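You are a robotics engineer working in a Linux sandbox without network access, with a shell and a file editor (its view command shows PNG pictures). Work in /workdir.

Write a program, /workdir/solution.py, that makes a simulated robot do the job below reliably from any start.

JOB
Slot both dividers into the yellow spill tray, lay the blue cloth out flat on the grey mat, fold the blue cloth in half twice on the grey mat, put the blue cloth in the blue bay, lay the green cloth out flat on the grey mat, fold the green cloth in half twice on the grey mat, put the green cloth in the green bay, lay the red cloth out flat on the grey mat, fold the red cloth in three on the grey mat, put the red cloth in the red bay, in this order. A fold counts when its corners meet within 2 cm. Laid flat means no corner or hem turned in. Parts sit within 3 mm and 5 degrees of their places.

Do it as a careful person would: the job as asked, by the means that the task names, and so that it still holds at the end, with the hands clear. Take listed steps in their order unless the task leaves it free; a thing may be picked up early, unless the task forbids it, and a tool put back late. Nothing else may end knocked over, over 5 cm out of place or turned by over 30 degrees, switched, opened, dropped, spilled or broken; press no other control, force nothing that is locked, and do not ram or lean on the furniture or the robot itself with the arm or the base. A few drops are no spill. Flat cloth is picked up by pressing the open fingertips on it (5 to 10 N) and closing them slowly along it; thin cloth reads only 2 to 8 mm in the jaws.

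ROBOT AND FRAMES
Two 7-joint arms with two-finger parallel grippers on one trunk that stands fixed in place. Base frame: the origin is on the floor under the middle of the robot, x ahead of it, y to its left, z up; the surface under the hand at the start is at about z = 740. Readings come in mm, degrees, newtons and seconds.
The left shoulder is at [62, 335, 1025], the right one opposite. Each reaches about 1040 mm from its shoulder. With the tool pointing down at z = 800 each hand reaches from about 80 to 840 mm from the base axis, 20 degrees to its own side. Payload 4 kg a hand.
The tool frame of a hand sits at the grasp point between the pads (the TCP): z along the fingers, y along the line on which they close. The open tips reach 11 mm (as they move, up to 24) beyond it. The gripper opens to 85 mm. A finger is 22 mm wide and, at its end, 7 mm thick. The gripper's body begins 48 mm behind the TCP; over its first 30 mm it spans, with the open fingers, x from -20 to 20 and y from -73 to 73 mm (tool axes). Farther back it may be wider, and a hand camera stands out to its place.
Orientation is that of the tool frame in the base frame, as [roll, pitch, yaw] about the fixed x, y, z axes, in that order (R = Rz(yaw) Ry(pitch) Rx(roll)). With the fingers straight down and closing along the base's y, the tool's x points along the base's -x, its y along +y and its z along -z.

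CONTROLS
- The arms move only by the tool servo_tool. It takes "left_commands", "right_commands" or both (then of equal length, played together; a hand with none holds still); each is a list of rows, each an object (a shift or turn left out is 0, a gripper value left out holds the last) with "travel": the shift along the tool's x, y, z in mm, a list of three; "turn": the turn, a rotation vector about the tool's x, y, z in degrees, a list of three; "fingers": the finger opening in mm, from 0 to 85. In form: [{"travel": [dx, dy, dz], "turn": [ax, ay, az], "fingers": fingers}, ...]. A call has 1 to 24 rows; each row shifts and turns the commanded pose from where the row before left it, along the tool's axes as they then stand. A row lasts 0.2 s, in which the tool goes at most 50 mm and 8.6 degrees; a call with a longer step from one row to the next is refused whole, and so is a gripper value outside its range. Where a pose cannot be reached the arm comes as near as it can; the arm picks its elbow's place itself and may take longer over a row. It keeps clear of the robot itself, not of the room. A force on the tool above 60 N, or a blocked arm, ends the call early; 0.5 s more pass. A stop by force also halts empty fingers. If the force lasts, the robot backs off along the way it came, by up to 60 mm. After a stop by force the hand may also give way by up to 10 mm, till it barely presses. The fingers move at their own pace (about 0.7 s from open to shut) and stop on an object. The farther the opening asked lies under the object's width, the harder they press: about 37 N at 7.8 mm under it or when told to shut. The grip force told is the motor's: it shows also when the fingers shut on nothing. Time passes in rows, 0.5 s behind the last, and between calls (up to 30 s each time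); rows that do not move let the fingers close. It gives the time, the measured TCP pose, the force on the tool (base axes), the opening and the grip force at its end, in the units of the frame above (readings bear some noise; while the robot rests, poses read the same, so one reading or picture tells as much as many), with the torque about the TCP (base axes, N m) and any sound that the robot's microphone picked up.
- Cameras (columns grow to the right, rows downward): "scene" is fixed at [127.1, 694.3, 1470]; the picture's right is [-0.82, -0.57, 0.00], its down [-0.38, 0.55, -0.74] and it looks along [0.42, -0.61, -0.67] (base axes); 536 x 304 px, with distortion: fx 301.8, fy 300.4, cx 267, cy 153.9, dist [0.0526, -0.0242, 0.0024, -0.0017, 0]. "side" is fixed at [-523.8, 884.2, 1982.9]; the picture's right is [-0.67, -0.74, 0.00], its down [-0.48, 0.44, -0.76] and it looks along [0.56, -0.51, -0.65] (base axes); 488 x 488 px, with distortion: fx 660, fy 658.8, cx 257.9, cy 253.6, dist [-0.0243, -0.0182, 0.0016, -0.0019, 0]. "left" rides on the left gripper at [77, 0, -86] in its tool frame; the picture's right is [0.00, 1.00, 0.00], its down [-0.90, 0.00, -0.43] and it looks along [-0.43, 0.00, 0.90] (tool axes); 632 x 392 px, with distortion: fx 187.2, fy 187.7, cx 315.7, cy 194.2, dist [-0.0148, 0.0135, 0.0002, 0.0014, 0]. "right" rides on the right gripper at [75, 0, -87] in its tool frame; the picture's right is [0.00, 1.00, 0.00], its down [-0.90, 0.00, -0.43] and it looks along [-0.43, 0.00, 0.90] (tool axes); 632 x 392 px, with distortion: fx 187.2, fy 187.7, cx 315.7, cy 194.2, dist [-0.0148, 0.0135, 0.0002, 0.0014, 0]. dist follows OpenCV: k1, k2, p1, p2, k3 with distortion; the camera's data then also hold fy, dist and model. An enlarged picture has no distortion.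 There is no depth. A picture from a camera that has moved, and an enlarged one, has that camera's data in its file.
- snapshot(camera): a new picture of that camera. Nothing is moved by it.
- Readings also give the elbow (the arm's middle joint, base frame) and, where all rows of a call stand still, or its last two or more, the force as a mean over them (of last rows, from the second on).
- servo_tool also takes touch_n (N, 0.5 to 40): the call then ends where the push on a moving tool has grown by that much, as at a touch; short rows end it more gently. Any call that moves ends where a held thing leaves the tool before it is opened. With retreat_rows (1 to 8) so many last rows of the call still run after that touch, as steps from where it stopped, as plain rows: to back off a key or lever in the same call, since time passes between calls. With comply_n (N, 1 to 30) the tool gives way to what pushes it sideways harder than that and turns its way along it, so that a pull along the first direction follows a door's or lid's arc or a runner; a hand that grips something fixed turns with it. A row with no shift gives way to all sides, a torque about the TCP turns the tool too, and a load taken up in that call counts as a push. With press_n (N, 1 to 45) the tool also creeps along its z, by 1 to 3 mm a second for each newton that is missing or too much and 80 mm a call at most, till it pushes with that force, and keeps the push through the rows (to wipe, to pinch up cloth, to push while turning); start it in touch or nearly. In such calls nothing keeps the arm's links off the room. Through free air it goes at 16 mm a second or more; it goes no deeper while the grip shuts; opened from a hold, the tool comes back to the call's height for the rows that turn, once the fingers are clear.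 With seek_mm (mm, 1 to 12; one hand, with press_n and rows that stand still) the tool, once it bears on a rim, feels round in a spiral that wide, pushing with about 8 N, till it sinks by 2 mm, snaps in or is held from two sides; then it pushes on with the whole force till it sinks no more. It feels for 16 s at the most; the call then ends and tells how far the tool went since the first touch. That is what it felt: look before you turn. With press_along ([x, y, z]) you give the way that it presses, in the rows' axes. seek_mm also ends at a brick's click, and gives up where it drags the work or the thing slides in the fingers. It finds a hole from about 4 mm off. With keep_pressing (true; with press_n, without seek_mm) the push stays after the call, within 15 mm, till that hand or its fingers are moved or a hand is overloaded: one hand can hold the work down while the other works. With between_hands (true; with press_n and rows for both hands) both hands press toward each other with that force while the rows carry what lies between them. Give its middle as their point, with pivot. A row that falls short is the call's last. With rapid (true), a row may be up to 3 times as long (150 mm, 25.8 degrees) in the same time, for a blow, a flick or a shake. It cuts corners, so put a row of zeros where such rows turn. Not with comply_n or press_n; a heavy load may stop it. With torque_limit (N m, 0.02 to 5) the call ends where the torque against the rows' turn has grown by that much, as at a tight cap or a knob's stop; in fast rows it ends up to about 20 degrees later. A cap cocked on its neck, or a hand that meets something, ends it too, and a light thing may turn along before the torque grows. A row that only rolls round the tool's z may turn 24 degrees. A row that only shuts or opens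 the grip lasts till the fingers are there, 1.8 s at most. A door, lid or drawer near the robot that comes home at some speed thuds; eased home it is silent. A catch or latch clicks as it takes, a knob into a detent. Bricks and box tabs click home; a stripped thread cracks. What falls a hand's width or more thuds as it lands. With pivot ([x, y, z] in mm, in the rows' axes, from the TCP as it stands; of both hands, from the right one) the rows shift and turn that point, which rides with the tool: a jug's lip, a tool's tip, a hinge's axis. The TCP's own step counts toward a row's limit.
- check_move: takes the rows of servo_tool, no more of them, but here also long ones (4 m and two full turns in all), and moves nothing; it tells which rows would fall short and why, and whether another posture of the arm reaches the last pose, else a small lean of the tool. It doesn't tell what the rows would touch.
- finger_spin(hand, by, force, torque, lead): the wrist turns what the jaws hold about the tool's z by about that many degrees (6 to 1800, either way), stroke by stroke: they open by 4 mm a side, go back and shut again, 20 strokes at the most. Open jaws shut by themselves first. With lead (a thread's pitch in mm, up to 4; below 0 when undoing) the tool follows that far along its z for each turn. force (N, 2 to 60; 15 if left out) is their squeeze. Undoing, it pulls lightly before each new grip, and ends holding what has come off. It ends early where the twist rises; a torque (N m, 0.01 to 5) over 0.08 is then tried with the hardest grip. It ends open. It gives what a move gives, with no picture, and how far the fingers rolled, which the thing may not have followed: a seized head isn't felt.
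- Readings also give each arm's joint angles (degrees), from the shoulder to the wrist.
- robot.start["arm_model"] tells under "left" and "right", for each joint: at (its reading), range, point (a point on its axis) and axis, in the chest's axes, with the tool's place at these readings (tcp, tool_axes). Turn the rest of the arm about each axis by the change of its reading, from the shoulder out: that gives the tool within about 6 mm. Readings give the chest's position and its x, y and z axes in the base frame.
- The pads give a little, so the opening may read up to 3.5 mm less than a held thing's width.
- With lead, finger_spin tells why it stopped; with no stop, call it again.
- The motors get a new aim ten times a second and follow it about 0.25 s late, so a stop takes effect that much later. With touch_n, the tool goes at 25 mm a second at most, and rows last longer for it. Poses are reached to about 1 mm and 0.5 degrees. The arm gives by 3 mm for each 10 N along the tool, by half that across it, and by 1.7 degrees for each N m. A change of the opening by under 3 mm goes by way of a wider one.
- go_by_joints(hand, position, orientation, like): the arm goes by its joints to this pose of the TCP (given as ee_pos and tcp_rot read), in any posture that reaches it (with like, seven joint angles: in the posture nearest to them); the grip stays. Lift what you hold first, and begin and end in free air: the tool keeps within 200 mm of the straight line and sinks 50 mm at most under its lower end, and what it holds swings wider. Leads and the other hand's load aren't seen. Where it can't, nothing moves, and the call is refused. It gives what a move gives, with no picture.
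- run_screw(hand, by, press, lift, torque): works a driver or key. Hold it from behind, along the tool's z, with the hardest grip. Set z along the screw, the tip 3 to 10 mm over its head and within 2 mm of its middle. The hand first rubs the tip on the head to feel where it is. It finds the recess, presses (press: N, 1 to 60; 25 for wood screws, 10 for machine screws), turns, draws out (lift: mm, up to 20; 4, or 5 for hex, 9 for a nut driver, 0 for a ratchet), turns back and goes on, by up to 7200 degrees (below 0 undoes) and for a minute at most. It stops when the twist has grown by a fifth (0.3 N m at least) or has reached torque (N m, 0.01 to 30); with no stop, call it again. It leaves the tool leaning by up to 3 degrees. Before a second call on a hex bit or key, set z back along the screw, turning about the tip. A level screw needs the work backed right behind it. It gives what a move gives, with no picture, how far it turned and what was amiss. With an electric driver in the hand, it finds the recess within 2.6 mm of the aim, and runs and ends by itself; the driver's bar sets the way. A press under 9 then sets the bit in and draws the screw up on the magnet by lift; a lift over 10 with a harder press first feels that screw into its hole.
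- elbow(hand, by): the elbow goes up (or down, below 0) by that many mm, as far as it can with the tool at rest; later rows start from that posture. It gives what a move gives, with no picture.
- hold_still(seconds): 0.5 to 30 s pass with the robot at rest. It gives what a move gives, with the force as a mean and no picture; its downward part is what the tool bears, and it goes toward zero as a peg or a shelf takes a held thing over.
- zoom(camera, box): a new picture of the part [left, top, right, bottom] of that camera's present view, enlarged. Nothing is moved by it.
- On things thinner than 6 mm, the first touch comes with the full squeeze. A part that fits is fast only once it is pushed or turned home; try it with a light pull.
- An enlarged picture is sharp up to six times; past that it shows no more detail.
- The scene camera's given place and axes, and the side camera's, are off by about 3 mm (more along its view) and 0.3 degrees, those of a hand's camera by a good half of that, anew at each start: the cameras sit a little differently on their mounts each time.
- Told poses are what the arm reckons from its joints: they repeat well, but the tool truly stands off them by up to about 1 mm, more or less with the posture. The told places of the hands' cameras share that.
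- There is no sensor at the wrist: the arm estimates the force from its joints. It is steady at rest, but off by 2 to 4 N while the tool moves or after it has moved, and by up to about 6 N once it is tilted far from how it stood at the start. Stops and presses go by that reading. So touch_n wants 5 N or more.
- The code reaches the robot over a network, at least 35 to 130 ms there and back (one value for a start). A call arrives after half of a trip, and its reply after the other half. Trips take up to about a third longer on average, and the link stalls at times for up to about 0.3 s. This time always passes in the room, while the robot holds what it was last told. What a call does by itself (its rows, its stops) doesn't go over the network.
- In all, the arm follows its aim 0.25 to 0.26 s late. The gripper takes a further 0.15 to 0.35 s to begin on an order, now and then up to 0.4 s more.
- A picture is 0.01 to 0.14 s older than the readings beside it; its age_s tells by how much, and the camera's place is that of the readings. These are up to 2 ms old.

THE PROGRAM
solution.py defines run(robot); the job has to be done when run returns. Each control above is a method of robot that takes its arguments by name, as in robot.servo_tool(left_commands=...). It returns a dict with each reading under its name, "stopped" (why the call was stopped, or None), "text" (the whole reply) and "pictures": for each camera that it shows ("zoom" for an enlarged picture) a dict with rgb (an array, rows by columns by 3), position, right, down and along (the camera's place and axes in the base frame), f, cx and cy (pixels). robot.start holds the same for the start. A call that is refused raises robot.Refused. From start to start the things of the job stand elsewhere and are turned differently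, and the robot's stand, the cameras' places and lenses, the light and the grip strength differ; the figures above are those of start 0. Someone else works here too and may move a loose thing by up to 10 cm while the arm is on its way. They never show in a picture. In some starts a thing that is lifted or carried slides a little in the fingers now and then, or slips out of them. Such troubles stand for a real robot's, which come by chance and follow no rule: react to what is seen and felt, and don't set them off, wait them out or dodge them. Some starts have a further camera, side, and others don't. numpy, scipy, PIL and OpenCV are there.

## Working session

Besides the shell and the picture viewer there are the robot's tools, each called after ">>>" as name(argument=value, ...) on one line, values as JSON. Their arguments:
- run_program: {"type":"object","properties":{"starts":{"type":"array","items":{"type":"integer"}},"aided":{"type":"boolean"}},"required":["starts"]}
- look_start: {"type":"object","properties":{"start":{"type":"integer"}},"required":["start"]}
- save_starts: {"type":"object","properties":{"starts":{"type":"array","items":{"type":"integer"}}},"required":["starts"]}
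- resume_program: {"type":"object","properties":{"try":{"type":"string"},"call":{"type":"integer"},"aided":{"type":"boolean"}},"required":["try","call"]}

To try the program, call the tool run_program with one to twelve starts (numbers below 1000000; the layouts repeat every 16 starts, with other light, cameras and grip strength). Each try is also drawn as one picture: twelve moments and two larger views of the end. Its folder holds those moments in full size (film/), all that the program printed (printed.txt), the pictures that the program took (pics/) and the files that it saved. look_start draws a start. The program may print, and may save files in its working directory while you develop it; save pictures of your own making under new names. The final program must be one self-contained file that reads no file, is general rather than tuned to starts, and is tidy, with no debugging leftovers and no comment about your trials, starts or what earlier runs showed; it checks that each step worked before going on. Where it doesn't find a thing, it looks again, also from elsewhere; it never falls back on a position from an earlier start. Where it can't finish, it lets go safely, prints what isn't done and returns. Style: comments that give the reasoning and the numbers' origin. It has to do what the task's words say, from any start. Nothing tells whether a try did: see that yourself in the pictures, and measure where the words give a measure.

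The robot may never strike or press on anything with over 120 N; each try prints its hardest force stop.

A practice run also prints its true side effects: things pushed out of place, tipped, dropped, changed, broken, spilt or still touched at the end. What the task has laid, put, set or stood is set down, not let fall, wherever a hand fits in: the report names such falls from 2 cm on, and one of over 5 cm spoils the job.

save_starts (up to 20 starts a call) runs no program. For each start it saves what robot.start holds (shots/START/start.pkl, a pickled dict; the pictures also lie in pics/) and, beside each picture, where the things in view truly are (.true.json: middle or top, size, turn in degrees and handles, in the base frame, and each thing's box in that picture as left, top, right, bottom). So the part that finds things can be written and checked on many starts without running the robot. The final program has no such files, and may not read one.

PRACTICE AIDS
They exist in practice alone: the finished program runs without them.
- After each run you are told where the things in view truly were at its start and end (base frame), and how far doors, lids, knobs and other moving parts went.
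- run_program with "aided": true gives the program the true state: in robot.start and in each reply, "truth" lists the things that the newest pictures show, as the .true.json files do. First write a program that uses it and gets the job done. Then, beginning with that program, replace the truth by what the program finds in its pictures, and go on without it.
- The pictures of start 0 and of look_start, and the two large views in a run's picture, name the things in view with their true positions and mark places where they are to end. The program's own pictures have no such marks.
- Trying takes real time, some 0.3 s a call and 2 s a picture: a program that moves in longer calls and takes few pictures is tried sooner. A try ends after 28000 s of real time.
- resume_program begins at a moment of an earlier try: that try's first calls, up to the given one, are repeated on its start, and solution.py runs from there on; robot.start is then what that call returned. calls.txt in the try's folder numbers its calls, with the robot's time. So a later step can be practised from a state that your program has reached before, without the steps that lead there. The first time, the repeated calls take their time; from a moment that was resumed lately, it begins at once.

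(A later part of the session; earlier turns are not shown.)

```bash
cd /workdir; ls; ls dev; wc -l dev/*.py; cat dev/a_core.py
```

```text
dev
pics
runs
shots
solution.py
start0
a_core.py
b.sh
b_cloth_see.py
base.py
c_room.py
c_see.py
d_cloth.py
data.py
dbg.py
dl.sh
e_div.py
fake.py
k.py
kin.py
l.sh
mont.py
old2_d_cloth.py
old_d_cloth.py
old_halve.py
ops.py
pick.py
show.py
vis.py
x1.py
x10.py
x11.py
x12.py
x13.py
x14.py
x15.py
x2.py
x3.py
x4.py
x5.py
x6.py
x7.py
x8.py
x9.py
xdiv.py
xlib.py
xroom.py
xtrial.py
zs.sh
   318 dev/a_core.py
   144 dev/b_cloth_see.py
   125 dev/base.py
   118 dev/c_room.py
   151 dev/c_see.py
   370 dev/d_cloth.py
    14 dev/data.py
    29 dev/dbg.py
   146 dev/e_div.py
    32 dev/fake.py
    14 dev/k.py
    37 dev/kin.py
    14 dev/mont.py
   304 dev/old2_d_cloth.py
   247 dev/old_d_cloth.py
    24 dev/old_halve.py
    19 dev/ops.py
     6 dev/pick.py
    29 dev/show.py
    15 dev/vis.py
    40 dev/x1.py
    12 dev/x10.py
    16 dev/x11.py
    14 dev/x12.py
     9 dev/x13.py
    52 dev/x14.py
     7 dev/x15.py
    38 dev/x2.py
    34 dev/x3.py
    35 dev/x4.py
    60 dev/x5.py
    14 dev/x6.py
    13 dev/x7.py
    22 dev/x8.py
    26 dev/x9.py
    20 dev/xdiv.py
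    25 dev/xlib.py
   101 dev/xroom.py
    18 dev/xtrial.py
  2712 total
import itertools

import numpy as np
import cv2
from scipy import ndimage, optimize
from scipy.spatial.transform import Rotation

HANDS = ('left', 'right')
X, Y, UP = np.array([1., 0.]), np.array([0., 1.]), np.array([0., 0., 1.])
TABLE = 740.
MAT, MAT_TOP = np.array([300., 330.]), TABLE + 1
TRAY, FLOOR, RIM = np.array([346., 308.]), TABLE + 4, TABLE + 34
THICK, HIGH = 4., 40.
CLOTHS = {'blue': (260, 260), 'green': (260, 260), 'red': (260, 300)}
TIP = 24.  # The shut fingertips end this far beyond the TCP.


class Trouble(Exception):
    """A step has failed; the text tells which."""


# ---------------------------------------------------------------- geometry

def vec(*parts):
    return np.hstack(parts).astype(float)


def unit(v):
    return np.asarray(v, float) / max(np.linalg.norm(v), 1e-9)


def norm(v):
    return float(np.linalg.norm(v))


def heading(v):
    return float(np.degrees(np.arctan2(v[1], v[0])))


def along(degrees):
    return vec(np.cos(np.radians(degrees)), np.sin(np.radians(degrees)))


def normal(v):
    return vec(-v[1], v[0])


def wrap(degrees, period=360.):
    return (degrees + period / 2) % period - period / 2


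def turn_about(axis, degrees):
    return Rotation.from_rotvec(unit(axis) * np.radians(degrees)).as_matrix()


def tipped(lean, toward):
    """The turn that tips downward fingers by `lean` degrees toward the heading `toward`."""
    return turn_about(vec(-normal(along(toward)), 0), lean)


def hand_down(camera_side, lean=0., toward=0.):
    """Fingers down, with the hand camera (the tool's x) on the side of the given heading."""
    return tipped(lean, toward) @ turn_about(UP, camera_side) @ np.diag([1., -1., -1.])


def ring(centre, radius, z):
    return np.array([vec(centre[:2] + radius * along(a), z) for a in range(0, 360, 15)])


# ---------------------------------------------------------------- cameras

def project(pic, points):
    """Pixels of base-frame points; points behind the camera land far outside the picture."""
    d = np.asarray(points, float) - pic['position']
    depth = np.maximum(d @ pic['along'], 1e-3)
    x, y = np.clip(d @ pic['right'] / depth, -3, 3), np.clip(d @ pic['down'] / depth, -3, 3)
    if pic.get('dist') is not None:
        k1, k2, p1, p2, k3 = pic['dist']
        r2 = x * x + y * y
        gain = 1 + np.minimum(r2, 4) * (k1 + np.minimum(r2, 4) * (k2 + np.minimum(r2, 4) * k3))
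        x, y = (x * gain + 2 * p1 * x * y + p2 * (r2 + 2 * x * x),
                y * gain + p1 * (r2 + 2 * y * y) + 2 * p2 * x * y)
    return np.stack([pic['f'] * x + pic['cx'], pic.get('fy', pic['f']) * y + pic['cy']], -1)


def sample(pic, points, image=None):
    """The picture's values at base-frame points (a grid of them), and which of them are in view."""
    image = pic['rgb'] if image is None else image
    uv = project(pic, points).astype(np.float32)
    seen = (uv[..., 0] >= 0) & (uv[..., 0] <= image.shape[1] - 1) & (uv[..., 1] >= 0) & (uv[..., 1] <= image.shape[0] - 1)
    return cv2.remap(image, uv[..., 0], uv[..., 1], cv2.INTER_LINEAR, borderMode=cv2.BORDER_REPLICATE), seen


class Plan:
    """A picture redrawn as a map of the level plane at height z: columns along x, rows along y."""

    def __init__(self, pic, low, high, z, cell):
        self.pic, self.low, self.z, self.cell = pic, vec(low), z, cell
        x, y = np.meshgrid(np.arange(low[0], high[0], cell), np.arange(low[1], high[1], cell))
        self.xy = np.stack([x, y], -1)
        self.rgb, self.seen = sample(pic, np.dstack([x, y, np.full_like(x, z)]))

    def map(self, image):
        """An image that was made from the picture, redrawn likewise."""
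        return sample(self.pic, np.dstack([self.xy, np.full(self.seen.shape, self.z)]), image)[0]

    def to_mm(self, pixels):
        return self.low + np.asarray(pixels, float) * self.cell

    def to_px(self, points):
        return (np.asarray(points, float)[..., :2] - self.low) / self.cell


# ---------------------------------------------------------------- arms

class Chain:
    """The arm model of robot.start, to choose poses that the arm reaches with its elbow up."""

    def __init__(self, start, hand):
        model = start['arm_model'][hand]
        chest, axes = vec(start['chest position']), np.array(start['chest axes']).T
        self.at = vec(model['at'])
        self.points = np.array(model['point']) @ axes.T + chest
        self.axes = np.array([unit(axes @ a) for a in model['axis']])
        self.tcp, self.rot = axes @ model['tcp'] + chest, axes @ np.array(model['tool_axes']).T
        self.shoulder = self.points[0][:2]

    def forward(self, joints):
        turns = Rotation.from_rotvec(self.axes * np.radians(joints - self.at)[:, None]).as_matrix()
        rot, shift, points, axes = np.eye(3), np.zeros(3), [], []
        for point, axis, turn in zip(self.points, self.axes, turns):
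            points.append(rot @ point + shift)
            axes.append(rot @ axis)
            shift = shift + rot @ (point - turn @ point)
            rot = rot @ turn
        return rot @ self.tcp + shift, rot @ self.rot, np.array(points), np.array(axes)

    def solve(self, pos, rot):
        """Joint angles with the upper arm unrolled (elbow straight up), or None if out of easy reach."""
        joints = vec(0, 30, 0, 80, 0, 70, 0)
        for _ in range(50):
            at, turned, points, axes = self.forward(joints)
            error = vec(pos - at, 200 * Rotation.from_matrix(rot @ turned.T).as_rotvec())
            if norm(error) < 0.5:
                joints = wrap(joints)
                # Some ten degrees inside the ranges, and 20 from a stretched elbow.
                easy = 20 < joints[3] < 138 and abs(joints[4]) < 150 and abs(joints[5]) < 110 and abs(joints[6]) < 155
                return joints if easy else None
            jacobian = np.vstack([np.cross(axes, at - points).T, 200 * axes.T])
            jacobian[:, 2] = 0
            step = jacobian.T @ np.linalg.solve(jacobian @ jacobian.T + 25 * np.eye(6), error)
            joints = joints + np.degrees(step * min(1, 0.4 / max(np.abs(step).max(), 1e-9)))
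        return None


def body(chain, pos, rot):
    """The forearm, hand and camera at a pose, as spheres (x, y, z, radius), or None if out of easy reach."""
    joints = chain.solve(pos, rot)
    if joints is None:
        return None
    points = chain.forward(joints)[2]
    links = np.vstack([np.linspace(points[3], points[5], 6), np.linspace(points[5], points[6], 4)])
    hand = np.array([[0, 0, 5, 18], [0, 30, -40, 24], [0, -30, -40, 24], [0, 0, -90, 42], [76, 25, -100, 28], [76, -25, -100, 28]])
    return np.vstack([np.c_[links, np.full(len(links), 50)], np.c_[pos + hand[:, :3] @ rot.T, hand[:, 3]]])


def clearance(a, b):
    return float((np.linalg.norm(a[:, None, :3] - b[:, :3], axis=2) - a[:, 3:] - b[:, 3]).min())


class Rig:
    """The robot, moved by poses in the base frame."""

    def __init__(self, robot):
        self.robot, self.reply = robot, robot.start
        self.chain = {h: Chain(robot.start, h) for h in HANDS}
        self.mount = {}
        for h in HANDS:
            pic, rot = robot.start['pictures'][h], self.rot(h)
            self.mount[h] = dict(pic, position=rot.T @ (pic['position'] - self.pos(h)),
                                 **{k: rot.T @ pic[k] for k in ('right', 'down', 'along')})

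    def call(self, control, **arguments):
        reply = getattr(self.robot, control)(**arguments)
        if 'left_ee_pos' in reply:
            self.reply = reply
        return reply

    def pos(self, hand):
        return vec(self.reply[hand + '_ee_pos'])

    def rot(self, hand):
        return Rotation.from_euler('xyz', self.reply[hand + '_tcp_rot'], degrees=True).as_matrix()

    def gap(self, hand):
        return self.reply[hand + '_finger_gap']

    def force(self, hand):
        return vec(self.reply[hand + '_contact_force'])

    def outward(self, hand, point):
        """Heading from the shoulder to the point. With the camera on that side the wrist roll is mid-range."""
        return heading(point[:2] - self.chain[hand].shoulder)

    def reaches(self, hand, pos, rot):
        return self.chain[hand].solve(pos, rot) is not None

    def reset_posture(self, hand, pos, rot):
        try:
            self.call('go_by_joints', hand=hand, position=pos.tolist(), like=self.chain[hand].solve(pos, rot).tolist(),
                      orientation=Rotation.from_matrix(rot).as_euler('xyz', degrees=True).tolist())
        except self.robot.Refused:
            self.move({hand: (pos, rot)})

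    def tilt_and_spin(self, hand, pos, rot):
        """An orientation as a tilt of the fingers and a spin about the vertical. The spin is counted
        round the middle of the wrist's range, so that a turn never passes the wrist's end stop."""
        axis = np.cross(-UP, rot[:, 2])
        tilt = unit(axis) * np.arctan2(norm(axis), -rot[2, 2])
        spin = heading(Rotation.from_rotvec(-tilt).apply(rot[:, 0]))
        middle = self.outward(hand, pos - 300 * rot[:, 2])
        return vec(tilt, middle + wrap(spin - middle))

    def move(self, ways, step=48., fingers=None, **options):
        """Move one hand or both together through lists of poses (position, orientation; None keeps
        it), at most `step` mm a row. Returns why the move was stopped, or None."""
        ways = {h: w if isinstance(w, list) else [w] for h, w in ways.items()}
        states = {h: [vec(self.pos(h), self.tilt_and_spin(h, self.pos(h), self.rot(h)))] for h in ways}
        for k in range(max(len(w) for w in ways.values())):
            goals, count = {}, 1
            for h, way in ways.items():
                pos, rot = way[min(k, len(way) - 1)]
                last = states[h][-1]
                goals[h] = vec(last[:3] if pos is None else pos,
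                               last[3:] if rot is None else self.tilt_and_spin(h, last[:3] if pos is None else pos, rot))
                change = goals[h] - last
                # A row may turn 8.6 degrees.
                turn = np.hypot(np.degrees(norm(change[3:6])), change[6])
                count = max(count, int(np.ceil(norm(change[:3]) / step - 1e-6)), int(np.ceil(turn / 8.)))
            for h in ways:
                states[h] += list(np.linspace(states[h][-1], goals[h], count + 1)[1:])
        rows = {}
        for h, track in states.items():
            rots = [Rotation.from_rotvec(s[3:6]).as_matrix() @ hand_down(s[6]) for s in track]
            rows[h] = [{'travel': (r0.T @ (s1 - s0)[:3]).tolist(),
                        'turn': Rotation.from_matrix(r0.T @ r1).as_rotvec(degrees=True).tolist()}
                       for s0, s1, r0, r1 in zip(track, track[1:], rots, rots[1:])]
            opening = fingers.get(h) if isinstance(fingers, dict) else fingers
            if opening is not None:
                rows[h][0]['fingers'] = float(opening)
        return self.play(rows, **options)

    def follow(self, ways, step):
        """Like move, but after a stop the hands go on from the leg on which they stand."""
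        for _ in range(3):
            hand = next(iter(ways))
            points = np.array([self.pos(hand)] + [pos for pos, _ in ways[hand]])
            if not self.move(ways, step):
                return
            detours = (np.linalg.norm(points[:-1] - self.pos(hand), axis=1) + np.linalg.norm(points[1:] - self.pos(hand), axis=1)
                       - np.linalg.norm(np.diff(points, axis=0), axis=1))
            ways = {h: way[int(detours.argmin()):] for h, way in ways.items()}

    def play(self, rows, **options):
        for first in range(0, len(next(iter(rows.values()))), 24):
            self.call('servo_tool', **{h + '_commands': r[first:first + 24] for h, r in rows.items()}, **options)
            if self.reply['stopped']:
                return self.reply['stopped']
        return None

    def set_fingers(self, hands, *openings, **options):
        return self.play({h: [{'fingers': float(w)} for w in openings] for h in hands}, **options)

    def camera(self, hand, pos=None, rot=None):
        """The hand camera's data with the tool at the given pose, or as it stands."""
        pos, rot = (self.pos(hand), self.rot(hand)) if pos is None else (pos, rot)
        mount = self.mount[hand]
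        return dict(mount, position=pos + rot @ mount['position'], **{k: rot @ mount[k] for k in ('right', 'down', 'along')})

    def snapshot(self, camera):
        return self.call('snapshot', camera=camera)['pictures'][camera]

    def wide_view(self, hand):
        """The part of the hand camera's picture that lies above the fingers."""
        pic = self.snapshot(hand)
        return dict(pic, rgb=pic['rgb'][:int(pic['cy']) + 8])

    def close_up(self, hand, points):
        """An enlarged picture of the hand's camera that takes in the points."""
        cam = self.camera(hand)
        size = vec(cam['rgb'].shape[1::-1])
        uv = project(cam, points)
        # An enlargement is sharp up to six times.
        half = np.minimum(np.maximum(np.ptp(uv, axis=0), size / 6), size) / 2
        middle = np.clip((uv.min(0) + uv.max(0)) / 2, half, size - half)
        box = np.round(vec(middle - half, middle + half)).astype(int).tolist()
        return self.call('zoom', camera=hand, box=box)['pictures']['zoom']

    def view_pose(self, hand, point, distance, camera_side=None):
        """A pose that shows the point clear of the fingers, as nearly from above as the reach allows."""
        out = self.outward(hand, point)
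        for lean in (0, 8, 16, 24, 32, 40, 48):
            rot = hand_down(out if camera_side is None else camera_side, lean, out)
            # Above the fingers the picture spans from 0.37 ahead of the tool's z to 0.59 behind it, per unit of distance.
            pos = point - rot @ (distance * unit([-0.11, 0, 1]) + self.mount[hand]['position'])
            if self.reaches(hand, pos, rot):
                return pos, rot
        raise Trouble('no view of a thing at %s' % np.round(point))

    def side_view(self, hand, point, toward, elevation, distance):
        """A pose that shows the point from the side, looking along the heading `toward`."""
        sight = vec(np.cos(np.radians(elevation)) * along(toward), -np.sin(np.radians(elevation)))
        for side, lean in ((toward, 95), (toward, 85), (toward, 75), (toward + 180, 60), (toward + 180, 70)):
            rot = hand_down(side, lean - elevation, toward)
            pos = point - distance * sight - rot @ self.mount[hand]['position']
            if self.reaches(hand, pos, rot):
                return pos, rot
        raise Trouble('no view of a thing at %s' % np.round(point))
```

```bash
cd /workdir; cat dev/b_cloth_see.py dev/c_see.py
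```

```text
# ---------------------------------------------------------------- seeing cloth

def tints(rgb):
    """Log colour ratios red/green and blue/green, with the cast of the white and grey surfaces taken out."""
    logs = np.log(cv2.GaussianBlur(rgb.astype(np.float32), (0, 0), 0.7) + 6)
    ratios = np.stack([logs[..., 0] - logs[..., 1], logs[..., 2] - logs[..., 1]], -1)
    plain = (np.abs(ratios) < 0.3).all(-1) & (rgb[..., 1] > 60) & (rgb.max(-1) < 250)
    return ratios - (np.median(ratios[plain], axis=0) if plain.sum() > 100 else 0)


def colour_strength(rgb, colour):
    """How strongly each pixel shows the colour: near 0 on table and mat, near 1 on the thing."""
    red, blue = np.moveaxis(tints(rgb), -1, 0)
    if colour == 'blue':
        return np.minimum((blue - red) / 1.1, np.minimum(-red / 0.45, blue / 0.25))
    if colour == 'green':
        return np.minimum(-red / 0.6, -blue / 0.35)
    if colour == 'red':
        return np.minimum(red / 0.85, (red + 2 * blue) / 0.6)
    return np.minimum(-blue / 0.8, (red + 0.3) / 0.3) * (red < -blue)


def resample(points, spacing):
    closed = np.vstack([points, points[:1]])
    run = vec(0, np.cumsum(np.linalg.norm(np.diff(closed, axis=0), axis=1)))
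    at = np.linspace(0, run[-1], max(int(run[-1] / spacing), 8), endpoint=False)
    return np.stack([np.interp(at, run, closed[:, k]) for k in (0, 1)], -1)


def fit_line(points):
    """Middle, direction (first point to last) and greatest deviation of the best line."""
    middle = points.mean(0)
    direction = np.linalg.svd(points - middle, full_matrices=False)[2][0]
    direction = direction * np.sign(direction @ (points[-1] - points[0]) + 1e-9)
    return middle, direction, np.abs((points - middle) @ normal(direction)).max()


def crossing(p, u, q, v):
    return p + u * ((q - p) @ normal(v)) / (u @ normal(v) + 1e-12)


class Shape:
    """A cloth's outline on the table: points 1 mm apart, counter-clockwise seen from above."""

    def __init__(self, plan, mask, mat):
        self.plan, self.mask = plan, mask
        contour = max(cv2.findContours(mask.astype(np.uint8), cv2.RETR_EXTERNAL, cv2.CHAIN_APPROX_NONE)[0], key=len)
        points = ndimage.gaussian_filter1d(plan.to_mm(contour[:, 0]), 1.2, axis=0, mode='wrap')
        area = cv2.contourArea(points.astype(np.float32), True)
        self.outline = resample(points if area > 0 else points[::-1], 1.)
        self.area = abs(area)
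        self.centre = plan.xy[mask].mean(0)
        tangent = np.roll(self.outline, -6, 0) - np.roll(self.outline, 6, 0)
        self.inward = np.stack([-tangent[:, 1], tangent[:, 0]], -1) / (np.linalg.norm(tangent, axis=1)[:, None] + 1e-9)
        self.shadow = self._shadow(mat)
        self.whole = plan.seen[ndimage.binary_dilation(mask, iterations=3)].all()
        self.corners = self._corners()
        self.quad = self._quad()
        self.sides = np.linalg.norm(np.roll(self.quad, -1, 0) - self.quad, axis=1)
        self.missing = np.linalg.norm(self.outline - self.quad[:, None], axis=2).min(1)

    def brightness(self, grid):
        return sample(self.plan.pic, np.dstack([grid, np.full(grid.shape[:2], self.plan.z)]))[0].astype(float).sum(-1) + 1

    def _shadow(self, mat):
        """How much darker the ground is just beside the outline than 15 mm out. A single layer
        lying flat casts next to no shadow; a fold stands some mm high and does."""
        off_mat = (np.abs(self.plan.xy - mat[:2]) - MAT / 2).max(-1)
        grey = self.plan.rgb.astype(float).sum(-1) + 1
        free = self.plan.seen & (ndimage.distance_transform_edt(~self.mask) * self.plan.cell > 12)
        inside, outside = (grey[free & (np.abs(off_mat - d) < 4)] for d in (-9, 9))
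        darker = np.median(inside) / np.median(outside) if min(len(inside), len(outside)) > 200 else 1.
        grid = self.outline[:, None] - vec(2.5, 3.5, 4.5, 14, 16, 18)[:, None] * self.inward[:, None]
        off_mat = (np.abs(grid - mat[:2]) - MAT / 2).max(-1)
        grey = self.brightness(grid) / np.where(off_mat < 0, darker, 1)
        shadow = 1 - grey[:, :3].mean(1) / np.median(grey[:, 3:], axis=1)
        # At the mat's border the ground's own brightness is in doubt.
        shadow[(np.abs(off_mat[:, [1, 4]]) < 4).any(1)] = 0.04
        return ndimage.median_filter(shadow, 21, mode='wrap')

    def span(self, index, start, end):
        return np.arange(index + start, index + end, np.sign(end - start)) % len(self.outline)

    def bend(self, reach):
        before, after = self.outline - np.roll(self.outline, reach, 0), np.roll(self.outline, -reach, 0) - self.outline
        return np.degrees(np.arctan2(before[:, 0] * after[:, 1] - before[:, 1] * after[:, 0], (before * after).sum(1)))

    def _corners(self):
        """The outline's convex corners. The cloth's own are sharp right angles that cast no shadow;
        where a fold meets a hem, one side has a shadow or the angle is another."""
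        bend = self.bend(8)
        turning = bend + self.bend(4)
        found = []
        for i in np.flatnonzero((turning == ndimage.maximum_filter1d(turning, 21, mode='wrap')) & (bend > 28)):
            (p, u, _), (q, v, _) = (fit_line(self.outline[self.span(i, 3 * w, 22 * w)]) for w in (-1, 1))
            tip = crossing(p, u, q, v)
            if norm(tip - self.outline[i]) > 12:
                tip = self.outline[i]
            angle = np.degrees(np.arccos(np.clip(u @ v, -1, 1)))
            blunt = np.linalg.norm(self.outline[self.span(i, -6, 7)] - tip, axis=1).min()
            shadow = max(self.shadow[(i + 17 * w) % len(bend)] for w in (-1, 1))
            hems = {}
            for w in (-1, 1):
                way = self.span(i, 12 * w, 330 * w)
                ends = (np.abs(bend[way]) > 24) | (self.shadow[way] > 0.16)
                hems[w] = 12 + int(np.argmax(ends) if ends.any() else len(way))
            doubt = max(abs(angle - 91) / 12, shadow / 0.1, blunt / 2.5, 22 / min(hems.values()))
            found.append(dict(index=i, tip=tip, sides={-1: u, 1: v}, angle=angle, hems=hems, doubt=doubt))
        return found

    def _quad(self):
        """The four-sided figure that the middle parts of the outline's sides span, counter-clockwise."""
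        quad = cv2.boxPoints(cv2.minAreaRect(self.outline.astype(np.float32))).astype(float)
        quad = quad if cv2.contourArea(quad.astype(np.float32), True) > 0 else quad[::-1]
        lines = []
        for a, b in zip(quad, np.roll(quad, -1, 0)):
            run, depth = (self.outline - a) @ unit(b - a) / norm(b - a), (self.outline - a) @ normal(unit(b - a))
            points = self.outline[(np.abs(run - 0.5) < 0.38) & (depth < 30) & (self.inward @ normal(unit(b - a)) > 0.7)]
            if len(points) < 20:
                return quad
            line = cv2.fitLine(points.astype(np.float32), cv2.DIST_HUBER, 1., 0.01, 0.01)[:, 0].astype(float)
            lines.append((line[2:], line[:2]))
        return np.array([crossing(*lines[k - 1], *lines[k]) for k in range(4)])

    def edge(self, direction):
        """The quad's corners, beginning with the two of the side that faces this way."""
        return np.roll(self.quad, -int(np.argmax((self.quad + np.roll(self.quad, -1, 0)) @ direction)), 0)


def find_cloth(pic, colour, centre, mat, keep_out=None):
    """The largest patch of the colour round the centre, or None. keep_out masks places by their xy."""
    plan = Plan(pic, centre[:2] - 300, centre[:2] + 300, centre[2], 0.5)
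    mask = (plan.map(colour_strength(pic['rgb'], colour)) > 0.42) & plan.seen
    if keep_out is not None:
        mask &= ~keep_out(plan.xy)
    mask = cv2.morphologyEx(mask.astype(np.uint8), cv2.MORPH_CLOSE, np.ones((5, 5)))
    labels, count = ndimage.label(ndimage.binary_fill_holes(mask))
    if not count:
        return None
    sizes = np.bincount(labels.ravel())[1:] * plan.cell ** 2
    # Even a tight heap covers a tenth of the cloth's area.
    return Shape(plan, labels == sizes.argmax() + 1, mat) if sizes.max() > 3000 else None


# ---------------------------------------------------------------- seeing rigid things

def box(size):
    """The corners of a box about the middle of its base."""
    return np.array(list(itertools.product((-0.5, 0.5), (-0.5, 0.5), (0, 1)))) * size


def block(place, size, foot):
    """The corners of an upright box at (x, y, heading)."""
    return vec(place[:2], foot) + box(size) @ turn_about(UP, place[2]).T


def darkness(pic):
    return -np.log(pic['rgb'].max(-1).astype(np.float32) + 15)


def fit_outline(pic, image, solid, guess, reaches=(10, 4, 2), contrast=0.2):
    """Fit the silhouette of a convex solid to the places where the image falls off most steeply,
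    sought within the reaches (mm). solid(parameters) gives its corners. Returns the parameters and
    the share of the outline that the picture bears out."""
    image = cv2.GaussianBlur(image.astype(np.float32), (0, 0), 0.6)
    scale = pic['f'] / ((solid(guess).mean(0) - pic['position']) @ pic['along'])
    for reach in np.maximum(scale * vec(reaches), 2):
        uv = project(pic, solid(guess))
        hull = cv2.convexHull(uv.astype(np.float32), returnPoints=False)[:, 0]
        spots = [(i, j, t) for i, j in zip(hull, np.roll(hull, -1))
                 for t in np.linspace(0.1, 0.9, int(np.clip(norm(uv[i] - uv[j]) / 5, 6, 50)))]
        first, second, share = (np.array(column) for column in zip(*spots))

        def outline(parameters):
            corners = solid(parameters)
            return project(pic, corners[first] + share[:, None] * (corners[second] - corners[first]))

        out = np.array([-normal(unit(run)) for run in uv[second] - uv[first]])
        steps = np.arange(-reach - 1.5, reach + 1.6, 0.125)
        grid = (outline(guess)[:, None] + steps[:, None] * out[:, None]).astype(np.float32)
        profiles = cv2.remap(image, grid[..., 0], grid[..., 1], cv2.INTER_CUBIC, borderMode=cv2.BORDER_REPLICATE)
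        falls = profiles[:, :-24] - profiles[:, 24:]
        found = outline(guess) + steps[12 + falls.argmax(1)][:, None] * out
        sharp = (falls.max(1) > contrast) & ((found > 1) & (found < vec(image.shape[::-1]) - 2)).all(1)
        if sharp.sum() < 12:
            return guess, 0.
        # The slight pull toward the guess settles what the picture leaves open.
        fit = optimize.least_squares(lambda p, guess=guess: vec(((outline(p) - found) * out).sum(1)[sharp], 0.05 * (p - guess)),
                                     guess, loss='cauchy', f_scale=reach / 4)
        guess = fit.x
    return guess, np.sum(np.abs(fit.fun[:sharp.sum()]) < max(1.2 * scale, 1)) / len(sharp)


def table_plan(pic, z, cell):
    """As much as the picture shows of what lies within the arms' reach."""
    coarse = Plan(pic, (100, -700), (1100, 750), z, 20.)
    return Plan(pic, coarse.xy[coarse.seen].min(0) - 40, coarse.xy[coarse.seen].max(0) + 40, z, cell)


def largest_patch(plan, mask, least):
    """The points of the mask's largest patch, or None if it covers less than so many square mm."""
    labels, count = ndimage.label(mask & plan.seen)
    sizes = np.bincount(labels.ravel(), minlength=2)[1:]
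    return plan.xy[labels == sizes.argmax() + 1] if sizes.max() * plan.cell ** 2 > least else None


def yellowness(pic):
    return np.clip(colour_strength(pic['rgb'], 'yellow'), 0, 1)


def spot_tray(pic):
    """The (x, y, heading) of as much of the tray as is in view, or None."""
    plan = table_plan(pic, RIM, 2.)
    # The closing bridges the dividers.
    points = largest_patch(plan, ndimage.binary_closing(plan.map(yellowness(pic)) > 0.5, iterations=6), 15000)
    if points is None:
        return None
    corners = cv2.boxPoints(cv2.minAreaRect(points.astype(np.float32)))
    return vec(corners.mean(0), wrap(heading(corners[1] - corners[0]), 90))


def fit_tray(pic, guess):
    """The tray's (x, y, heading) and how much higher than the table the picture makes it stand, and the share borne out."""
    def corners(p):
        # The rim overhangs the walls by 4 mm.
        return np.vstack([block(p, vec(TRAY, 0), RIM + p[3]), block(p, vec(TRAY - 8, 0), TABLE + p[3])])

    return fit_outline(pic, yellowness(pic), corners, vec(guess, 0), (14, 7, 4, 2))


def spot_mat(pic):
    """The middle of the mat, or None: a rectangle whose four sides are all darker than the table beside them."""
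    plan = table_plan(pic, MAT_TOP, 3.)
    grey = plan.map(darkness(pic))
    plain = ndimage.binary_erosion(plan.seen & (plan.map(np.abs(tints(pic['rgb'])).max(-1)) < 0.3), iterations=2)
    sides = []
    for axis, side in itertools.product((0, 1), (-1, 1)):
        step = np.clip(np.roll(grey, side, 1 - axis) - np.roll(grey, -side, 1 - axis), -0.1, 0.1) * plain
        step = ndimage.uniform_filter1d(step, int(MAT[1 - axis] / plan.cell), axis)
        sides.append(ndimage.maximum_filter1d(np.roll(step, -side * round(MAT[axis] / 2 / plan.cell), 1 - axis), 3, 1 - axis))
    guess = vec(plan.xy[np.unravel_index(np.sum(sides, 0).argmax(), grey.shape)], 0)
    place, share = fit_outline(pic, darkness(pic), lambda p: block(p, vec(MAT, 0), MAT_TOP), guess, contrast=0.07)
    return place[:2] if share > 0.5 else None


def fit_divider(pic, length, guess, foot):
    # Its faces are lit unlike each other; clipped, they look alike.
    dark = darkness(pic)
    return fit_outline(pic, np.minimum(dark, np.median(dark) + 0.6), lambda p: block(p, vec(length, THICK, HIGH), foot), guess)


def spot_divider(pic, length, keep_out):
    """The (x, y, heading) of a divider that stands on its edge, or None: a thin dark line of its length."""
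    plan = table_plan(pic, TABLE + HIGH, 2.)
    dark = darkness(pic)
    thin = cv2.morphologyEx(np.where(plan.seen, plan.map(dark), dark.max()), cv2.MORPH_TOPHAT, np.ones((21, 21)))
    thin = np.clip((thin - 0.25) / 0.3, 0, 1) * plan.seen * (plan.map(np.abs(tints(pic['rgb'])).max(-1)) < 0.45)
    thin = ndimage.maximum_filter(thin, 2).astype(np.float32)
    cells = int(length / plan.cell) - 6
    line = np.zeros((5, cells + 42), np.float32)
    # What goes on beyond either end counts against it, and so does what cannot be seen there.
    line[2] = vec([-0.6 / 15] * 15, [0] * 6, [1 / cells] * cells, [0] * 6, [-0.6 / 15] * 15)
    found = []
    for angle in np.arange(-90, 90, 1.5):
        turned = ndimage.rotate(line, -angle, order=1)
        scores = cv2.filter2D(thin, -1, turned) + cv2.filter2D((~plan.seen).astype(np.float32), -1, np.minimum(turned, 0))
        at = np.unravel_index(np.where(keep_out(plan.xy), 0, scores).argmax(), scores.shape)
        found.append((scores[at], *plan.xy[at], angle))
    score, *guess = max(found)
    if score < 0.6:
        return None
    # In the stand it is 5 mm above the table; the height between serves for both.
    place, share = fit_divider(pic, length, vec(guess), TABLE + 2)
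    return place if share > 0.4 else None


def fit_held_divider(pic, length, pos, rot):
    """The origin and axes of a divider that lies in the plane between the fingers, or None."""
    upright = rot @ np.diag([1., -1., -1.])

    def placed(p, points):
        return pos + (vec(p[0], 0, p[1]) + points @ turn_about([0, 1, 0], p[2]).T) @ upright.T

    def rim(margin):
        u, v = np.linspace(-0.45, 0.45, 16) * length, np.linspace(0.2, 0.8, 6) * HIGH
        return np.array([(a, 0, b) for a in u for b in (-margin, HIGH + margin)] + [(a * (length / 2 + margin), 0, b) for a in (-1, 1) for b in v])

    guesses = np.array(list(itertools.product(range(-28, 53, 4), range(-56, -19, 4), np.arange(-21, 22, 1.5), [0])))
    dark = darkness(pic)
    inside, outside = (sample(pic, np.array([placed(p, points) for p in guesses]), dark)[0] for points in (rim(-4), rim(4)))
    guess = guesses[np.clip(inside - outside, -0.4, 0.4).sum(1).argmax()]
    fit, share = fit_outline(pic, dark, lambda p: placed(p, box(vec(length + p[3], THICK, HIGH))), guess, (6, 4, 2), 0.15)
    return (placed(fit, np.zeros(3)), upright @ turn_about([0, 1, 0], fit[2])) if share > 0.5 and abs(fit[3]) < 7 else None
```

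```bash
cd /workdir; cat dev/c_room.py dev/e_div.py
```

```text
# ---------------------------------------------------------------- the workplace

class Room:
    """Where the mat, the tray and its bays are, and how the hands go about above them."""

    def __init__(self, rig):
        self.rig = rig
        self.mat = self.tray = None
        self.labels = {}

    # -- going about

    def park(self, hand):
        """Beside the mat, out of the other hand's way and view."""
        middle = 0 if self.mat is None else self.mat[1]
        return vec(420, middle + (340 if hand == 'left' else -380), TABLE + 220), hand_down(0)

    def travel(self, poses, fingers=None):
        """Go to the poses through free air; a hand with none is parked."""
        rig = self.rig
        poses = {h: poses.get(h) or self.park(h) for h in HANDS}
        ways = {h: [pose] for h, pose in poses.items()}
        # Hands that are close together part before they turn, and turn before they come together.
        for end in ({h: (rig.pos(h), rig.rot(h)) for h in HANDS}, poses):
            between = (end['left'][0] - end['right'][0])[:2]
            if norm(between) < 200:
                for h, side in zip(HANDS, (1, -1)):
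                    pos, rot = end[h]
                    places = [pos + vec(side * (a * unit(between) + b * Y), 20) for a, b in ((50, 50), (25, 70), (0, 70), (0, 0))]
                    ways[h].insert(-1, (next((p for p in places if rig.reaches(h, p, rot)), pos), rot))
        return rig.move(ways, fingers=fingers)

    def present(self, hand, pose):
        """Bring the hand's camera to a view. The elbows wander as the arms work, and are put back up here."""
        poses = {h: pose if h == hand else self.park(h) for h in HANDS}
        self.travel(poses)
        for h in HANDS:
            if abs(self.rig.reply[h + '_joint angles'][2]) > 25:
                self.rig.reset_posture(h, *poses[h])

    def approach(self, poses, fingers):
        """Come down on the poses from above. Tells whether the hands got there."""
        rig = self.rig
        self.travel({h: (vec(pos[:2], max(pos[2], TABLE + 96)), rot) for h, (pos, rot) in poses.items()}, fingers)
        if any(norm((rig.pos(h) - pos)[:2]) > 8 for h, (pos, _) in poses.items()):
            return False
        rig.move(poses)
        return all(norm((rig.pos(h) - pos)[:2]) < 8 for h, (pos, _) in poses.items())

    # -- looking about

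    def search(self, spot, near):
        """What spot(picture) finds in the wide views over the table, beginning at `near`; one by one."""
        views = [vec(x, y) for x in (420, 600, 790) for y in (-250, 230)]
        for point in [vec(near)] + sorted(views, key=lambda p: norm(p - near)):
            hand = 'left' if point[1] > -60 else 'right'
            try:
                self.present(hand, self.rig.view_pose(hand, vec(point, TABLE), 450, 0))
            except Trouble:
                continue
            found = spot(self.rig.wide_view(hand))
            if found is not None:
                yield found

    def find_mat(self):
        for place in self.search(spot_mat, vec(self.tray[0], self.tray[1] + TRAY[1])):
            self.present('left', self.rig.view_pose('left', vec(place, MAT_TOP), 400, 0))
            place = spot_mat(self.rig.close_up('left', ring(place, 195, MAT_TOP)))
            if place is not None:
                self.mat = place
                return
        raise Trouble('the mat is not to be seen')

    def view_tray(self, place, side):
        """A picture of the whole tray from above, and the tray's place by it (None if it isn't there)."""
        rig = self.rig
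        self.present('right', rig.view_pose('right', vec(place[:2], RIM), 360, side))
        pic = rig.close_up('right', block(place, vec(TRAY + 24, 0), RIM))
        guess = spot_tray(pic)
        place, share = fit_tray(pic, place if guess is None else guess)
        return pic, place[:3] if share > 0.7 else None

    def find_tray(self):
        """The camera sits a mm or two off its told place, which cancels between two opposite views.
        Returns the last picture and the tray's place as that shows it."""
        known = [] if self.tray is None else [self.tray]
        for place in itertools.chain(known, self.search(spot_tray, known[0][:2] if known else vec(450, -250))):
            first = self.view_tray(place, -90)[1]
            if first is not None:
                pic, second = self.view_tray(first, 90)
                if second is not None and norm(first - second) < 12:
                    self.tray = (first + second) / 2
                    return pic, second
        raise Trouble('the tray is not to be seen')

    def read_labels(self, pic, seen):
        """Each bay has a label of its colour in its middle."""
        plan = Plan(pic, seen[:2] - TRAY / 2, seen[:2] + TRAY / 2, FLOOR, 1.)
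        for colour in CLOTHS:
            points = largest_patch(plan, ndimage.binary_fill_holes(plan.map(colour_strength(pic['rgb'], colour)) > 0.42), 1000)
            if points is None:
                raise Trouble('the %s bay is not to be seen' % colour)
            self.labels[colour] = (points.mean(0) - seen[:2]) @ turn_about(UP, seen[2])[:2, :2]

    def in_tray(self, offset, tray=None):
        tray = self.tray if tray is None else tray
        return tray[:2] + turn_about(UP, tray[2])[:2, :2] @ offset

    def over_tray(self, xy):
        return (np.abs((xy - self.tray[:2]) @ turn_about(UP, self.tray[2])[:2, :2]) < TRAY / 2 + 4).all(-1)

    def survey(self):
        for h in HANDS:
            self.rig.reset_posture(h, *self.park(h))
        self.read_labels(*self.find_tray())
        self.find_mat()


# ---------------------------------------------------------------- dividers

class Divider:
    """A plate that stands on its edge. Its own frame has its origin in the middle of the lower
    edge, x along it and z up. The right hand holds it from above, the camera toward +x."""

    def __init__(self, rig, room, name, length, slot, turn, hold, dip):
        self.rig, self.room, self.name, self.length = rig, room, name, length
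        self.slot, self.turn, self.hold, self.dip = vec(slot), turn, hold, dip
        self.in_hand = None

    def locate(self, near):
        rig, room = self.rig, self.room
        for place in room.search(lambda pic: spot_divider(pic, self.length, room.over_tray), near):
            room.present('right', rig.view_pose('right', vec(place[:2], TABLE + HIGH), 300, 0))
            pic = rig.close_up('right', block(place, vec(self.length + 60, 60, HIGH), TABLE))
            place, share = fit_divider(pic, self.length, place, TABLE + 2)
            if share > 0.4:
                return place
        raise Trouble('the %s is not to be seen' % self.name)

    def still_there(self, place):
        """From right above: whether the upper edge shows as a dark line where it is expected."""
        pic = self.rig.wide_view('right')
        e = along(place[2])
        grid = place[:2] + np.arange(-0.45, 0.45, 0.01)[:, None, None] * self.length * e + np.arange(-24, 25)[:, None] * normal(e)
        dark, seen = sample(pic, np.dstack([grid, np.full(grid.shape[:2], TABLE + 2 + HIGH)]), darkness(pic))
        line = dark[:, 20:29].max(1) - dark.min(1)
        return np.mean(line[seen.all(1)] > 0.35) > 0.8

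    def take(self, place, check=True):
        """Grip it with the fingertips 13 mm above the table, lift it over the other divider, and bring it above the tray."""
        rig, room = self.rig, self.room
        # Far off, the hand has to lean; the plate then tips with the closing fingers.
        for lean, side in itertools.product(range(0, 40, 4), sorted((place[2], place[2] + 180), key=lambda s: abs(wrap(s - 60)))):
            rot = hand_down(side, lean, wrap(side + 90, 180))
            pos = vec(place[:2] - self.hold * along(side), TABLE + 13) - TIP * rot[:, 2]
            if rig.reaches('right', pos + 65 * UP, rot):
                break
        else:
            raise Trouble('the %s is out of reach' % self.name)
        above = pos - 60 * rot[:, 2] + 5 * UP if lean < 10 else pos + vec(20 * -rot[:2, 2], 62)
        room.travel({'right': (above, rot)}, {'right': 22})
        if check and not self.still_there(place):
            return False
        if not rig.move({'right': (pos, rot)}, step=10, touch_n=10):
            rig.set_fingers(['right'], 0)
            if self.holding():
                height = FLOOR + HIGH + 20 + 13 + TIP
                waypoint = vec(room.in_tray(vec(130, -30)), height)
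                rig.follow({'right': [(vec(pos[:2], height), rot), (waypoint, hand_down(side)), self.show_pose()]}, 25)
                return self.holding()
        rig.set_fingers(['right'], 22)
        rig.move({'right': (above, rot)})
        return False

    def holding(self):
        return 2 < self.rig.gap('right') < 7

    def show_pose(self):
        """Lengthwise above the tray's right half, 12 mm over the height of a slotted divider."""
        return vec(self.room.in_tray(vec(-self.hold, -60)), FLOOR + HIGH + 12 + 13 + TIP), hand_down(self.room.tray[2])

    def gauge(self):
        """See from the side how it sits in the fingers, where it can slide and tip in its own plane.
        The tray in the same picture makes up for that camera's error. Tells whether the tray is where it was."""
        rig, room = self.rig, self.room
        rig.move({'right': self.show_pose()}, step=25)
        pos, rot = rig.pos('right'), rig.rot('right')
        for elevation in (35, 45, 28):
            rig.move({'left': rig.side_view('left', vec(room.tray[:2], RIM + 20), -90, elevation, 400)}, fingers={'left': 85})
            pic = rig.close_up('left', block(room.tray, vec(TRAY + 20, 110), TABLE))
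            seen, share = fit_tray(pic, room.tray)
            error = vec(seen[:2] - room.tray[:2], seen[3])
            settled = share > 0.4 and norm(error) < 16 and abs(seen[2] - room.tray[2]) < 1
            found = fit_held_divider(dict(pic, position=pic['position'] - error * settled), self.length, pos, rot)
            if found:
                origin, axes = found
                self.in_hand = axes.T @ (pos - origin), axes.T @ rot
                rig.move({'left': room.park('left')})
                return settled
        raise Trouble('the %s is not to be seen in the hand' % self.name)

    def tool_pose(self, forward, aside, z, dip):
        """The hand's pose with the plate shifted from its slots, its lower edge at z and its front end dipped."""
        axes = turn_about(UP, self.room.tray[2] + self.turn)
        origin = vec(self.room.in_tray(self.slot), z) + axes @ vec(forward, aside, 0)
        axes = axes @ turn_about([0, 1, 0], dip)
        return origin + axes @ self.in_hand[0], axes @ self.in_hand[1]

    def insert(self, aside):
        """The plate has 1 mm of play at each end, and the slots' chamfers only guide it sideways. So the
        front end goes in first, a little short, and is pushed to the back of its slot; then the rear end is clear."""
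        rig = self.rig
        level = RIM + 2.5 - self.length / 2 * np.radians(self.dip)
        rig.move({'right': self.tool_pose(-2.5, aside, FLOOR + HIGH + 10, self.dip)}, step=25)
        way = [self.tool_pose(forward, aside, z, dip) for forward, z, dip in (
            (-2.5, level, self.dip), (3, level, self.dip), (3, level - 9, self.dip), (2.5, level - 16, 0), (2.5, FLOOR - 1, 0))]
        rig.move({'right': way}, step=4, touch_n=12)
        if rig.pos('right')[2] < way[-1][0][2] + 7:
            rig.set_fingers(['right'], 22)
            rig.move({'right': (rig.pos('right') + 60 * UP, None)})
            return True
        rig.move({'right': (vec(rig.pos('right')[:2], self.show_pose()[0][2]), None)}, step=12)
        return False

    def press_home(self):
        """Push on the upper edge with the shut fingers. The height at which they stop tells whether it is down."""
        rig = self.rig
        side = self.room.tray[2] + self.turn
        point = self.room.in_tray(self.slot) + 2.5 * along(side) - min(self.hold, 25) * along(side)
        rig.move({'right': (vec(point, FLOOR + HIGH + TIP + 25), hand_down(side))}, fingers=0)
        touched = rig.move({'right': (vec(point, FLOOR + HIGH + TIP - 8), None)}, step=3, touch_n=12)
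        above = rig.pos('right')[2] - TIP - FLOOR - HIGH
        rig.move({'right': (rig.pos('right') + 60 * UP, None)})
        return bool(touched) and above < 2.5

    def seen_in_tray(self):
        """Its (x, y, heading) if it stands about in its slots, and whether it is truly in them."""
        pic, tray = self.room.find_tray()
        slot = vec(self.room.in_tray(self.slot, tray), tray[2] + self.turn)
        place, share = fit_outline(pic, 1 - yellowness(pic), lambda p: block(p, vec(self.length, THICK, HIGH), FLOOR), slot, (14, 4, 2))
        if share < 0.4:
            return None, False
        aside = (place - slot)[:2] @ normal(along(slot[2]))
        return place + self.room.tray - tray, abs(aside) + self.length / 2 * abs(np.radians(place[2] - slot[2])) < 3

    def slot_in(self):
        room, place = self.room, None
        for aside in (0, 0, 0, 0, 1.5, -1.5, 0, 3, -3):
            if self.holding():
                room.find_tray()
            elif not (self.take(self.locate(room.in_tray(vec(290, 90)))) if place is None else self.take(place, False)):
                place = None
                continue
            if not self.gauge():
                room.find_tray()
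                self.gauge()
            if self.insert(aside):
                down = self.press_home()
                place, between = self.seen_in_tray()
                if down and between:
                    return
        raise Trouble('the %s does not go into its slots' % self.name)
```

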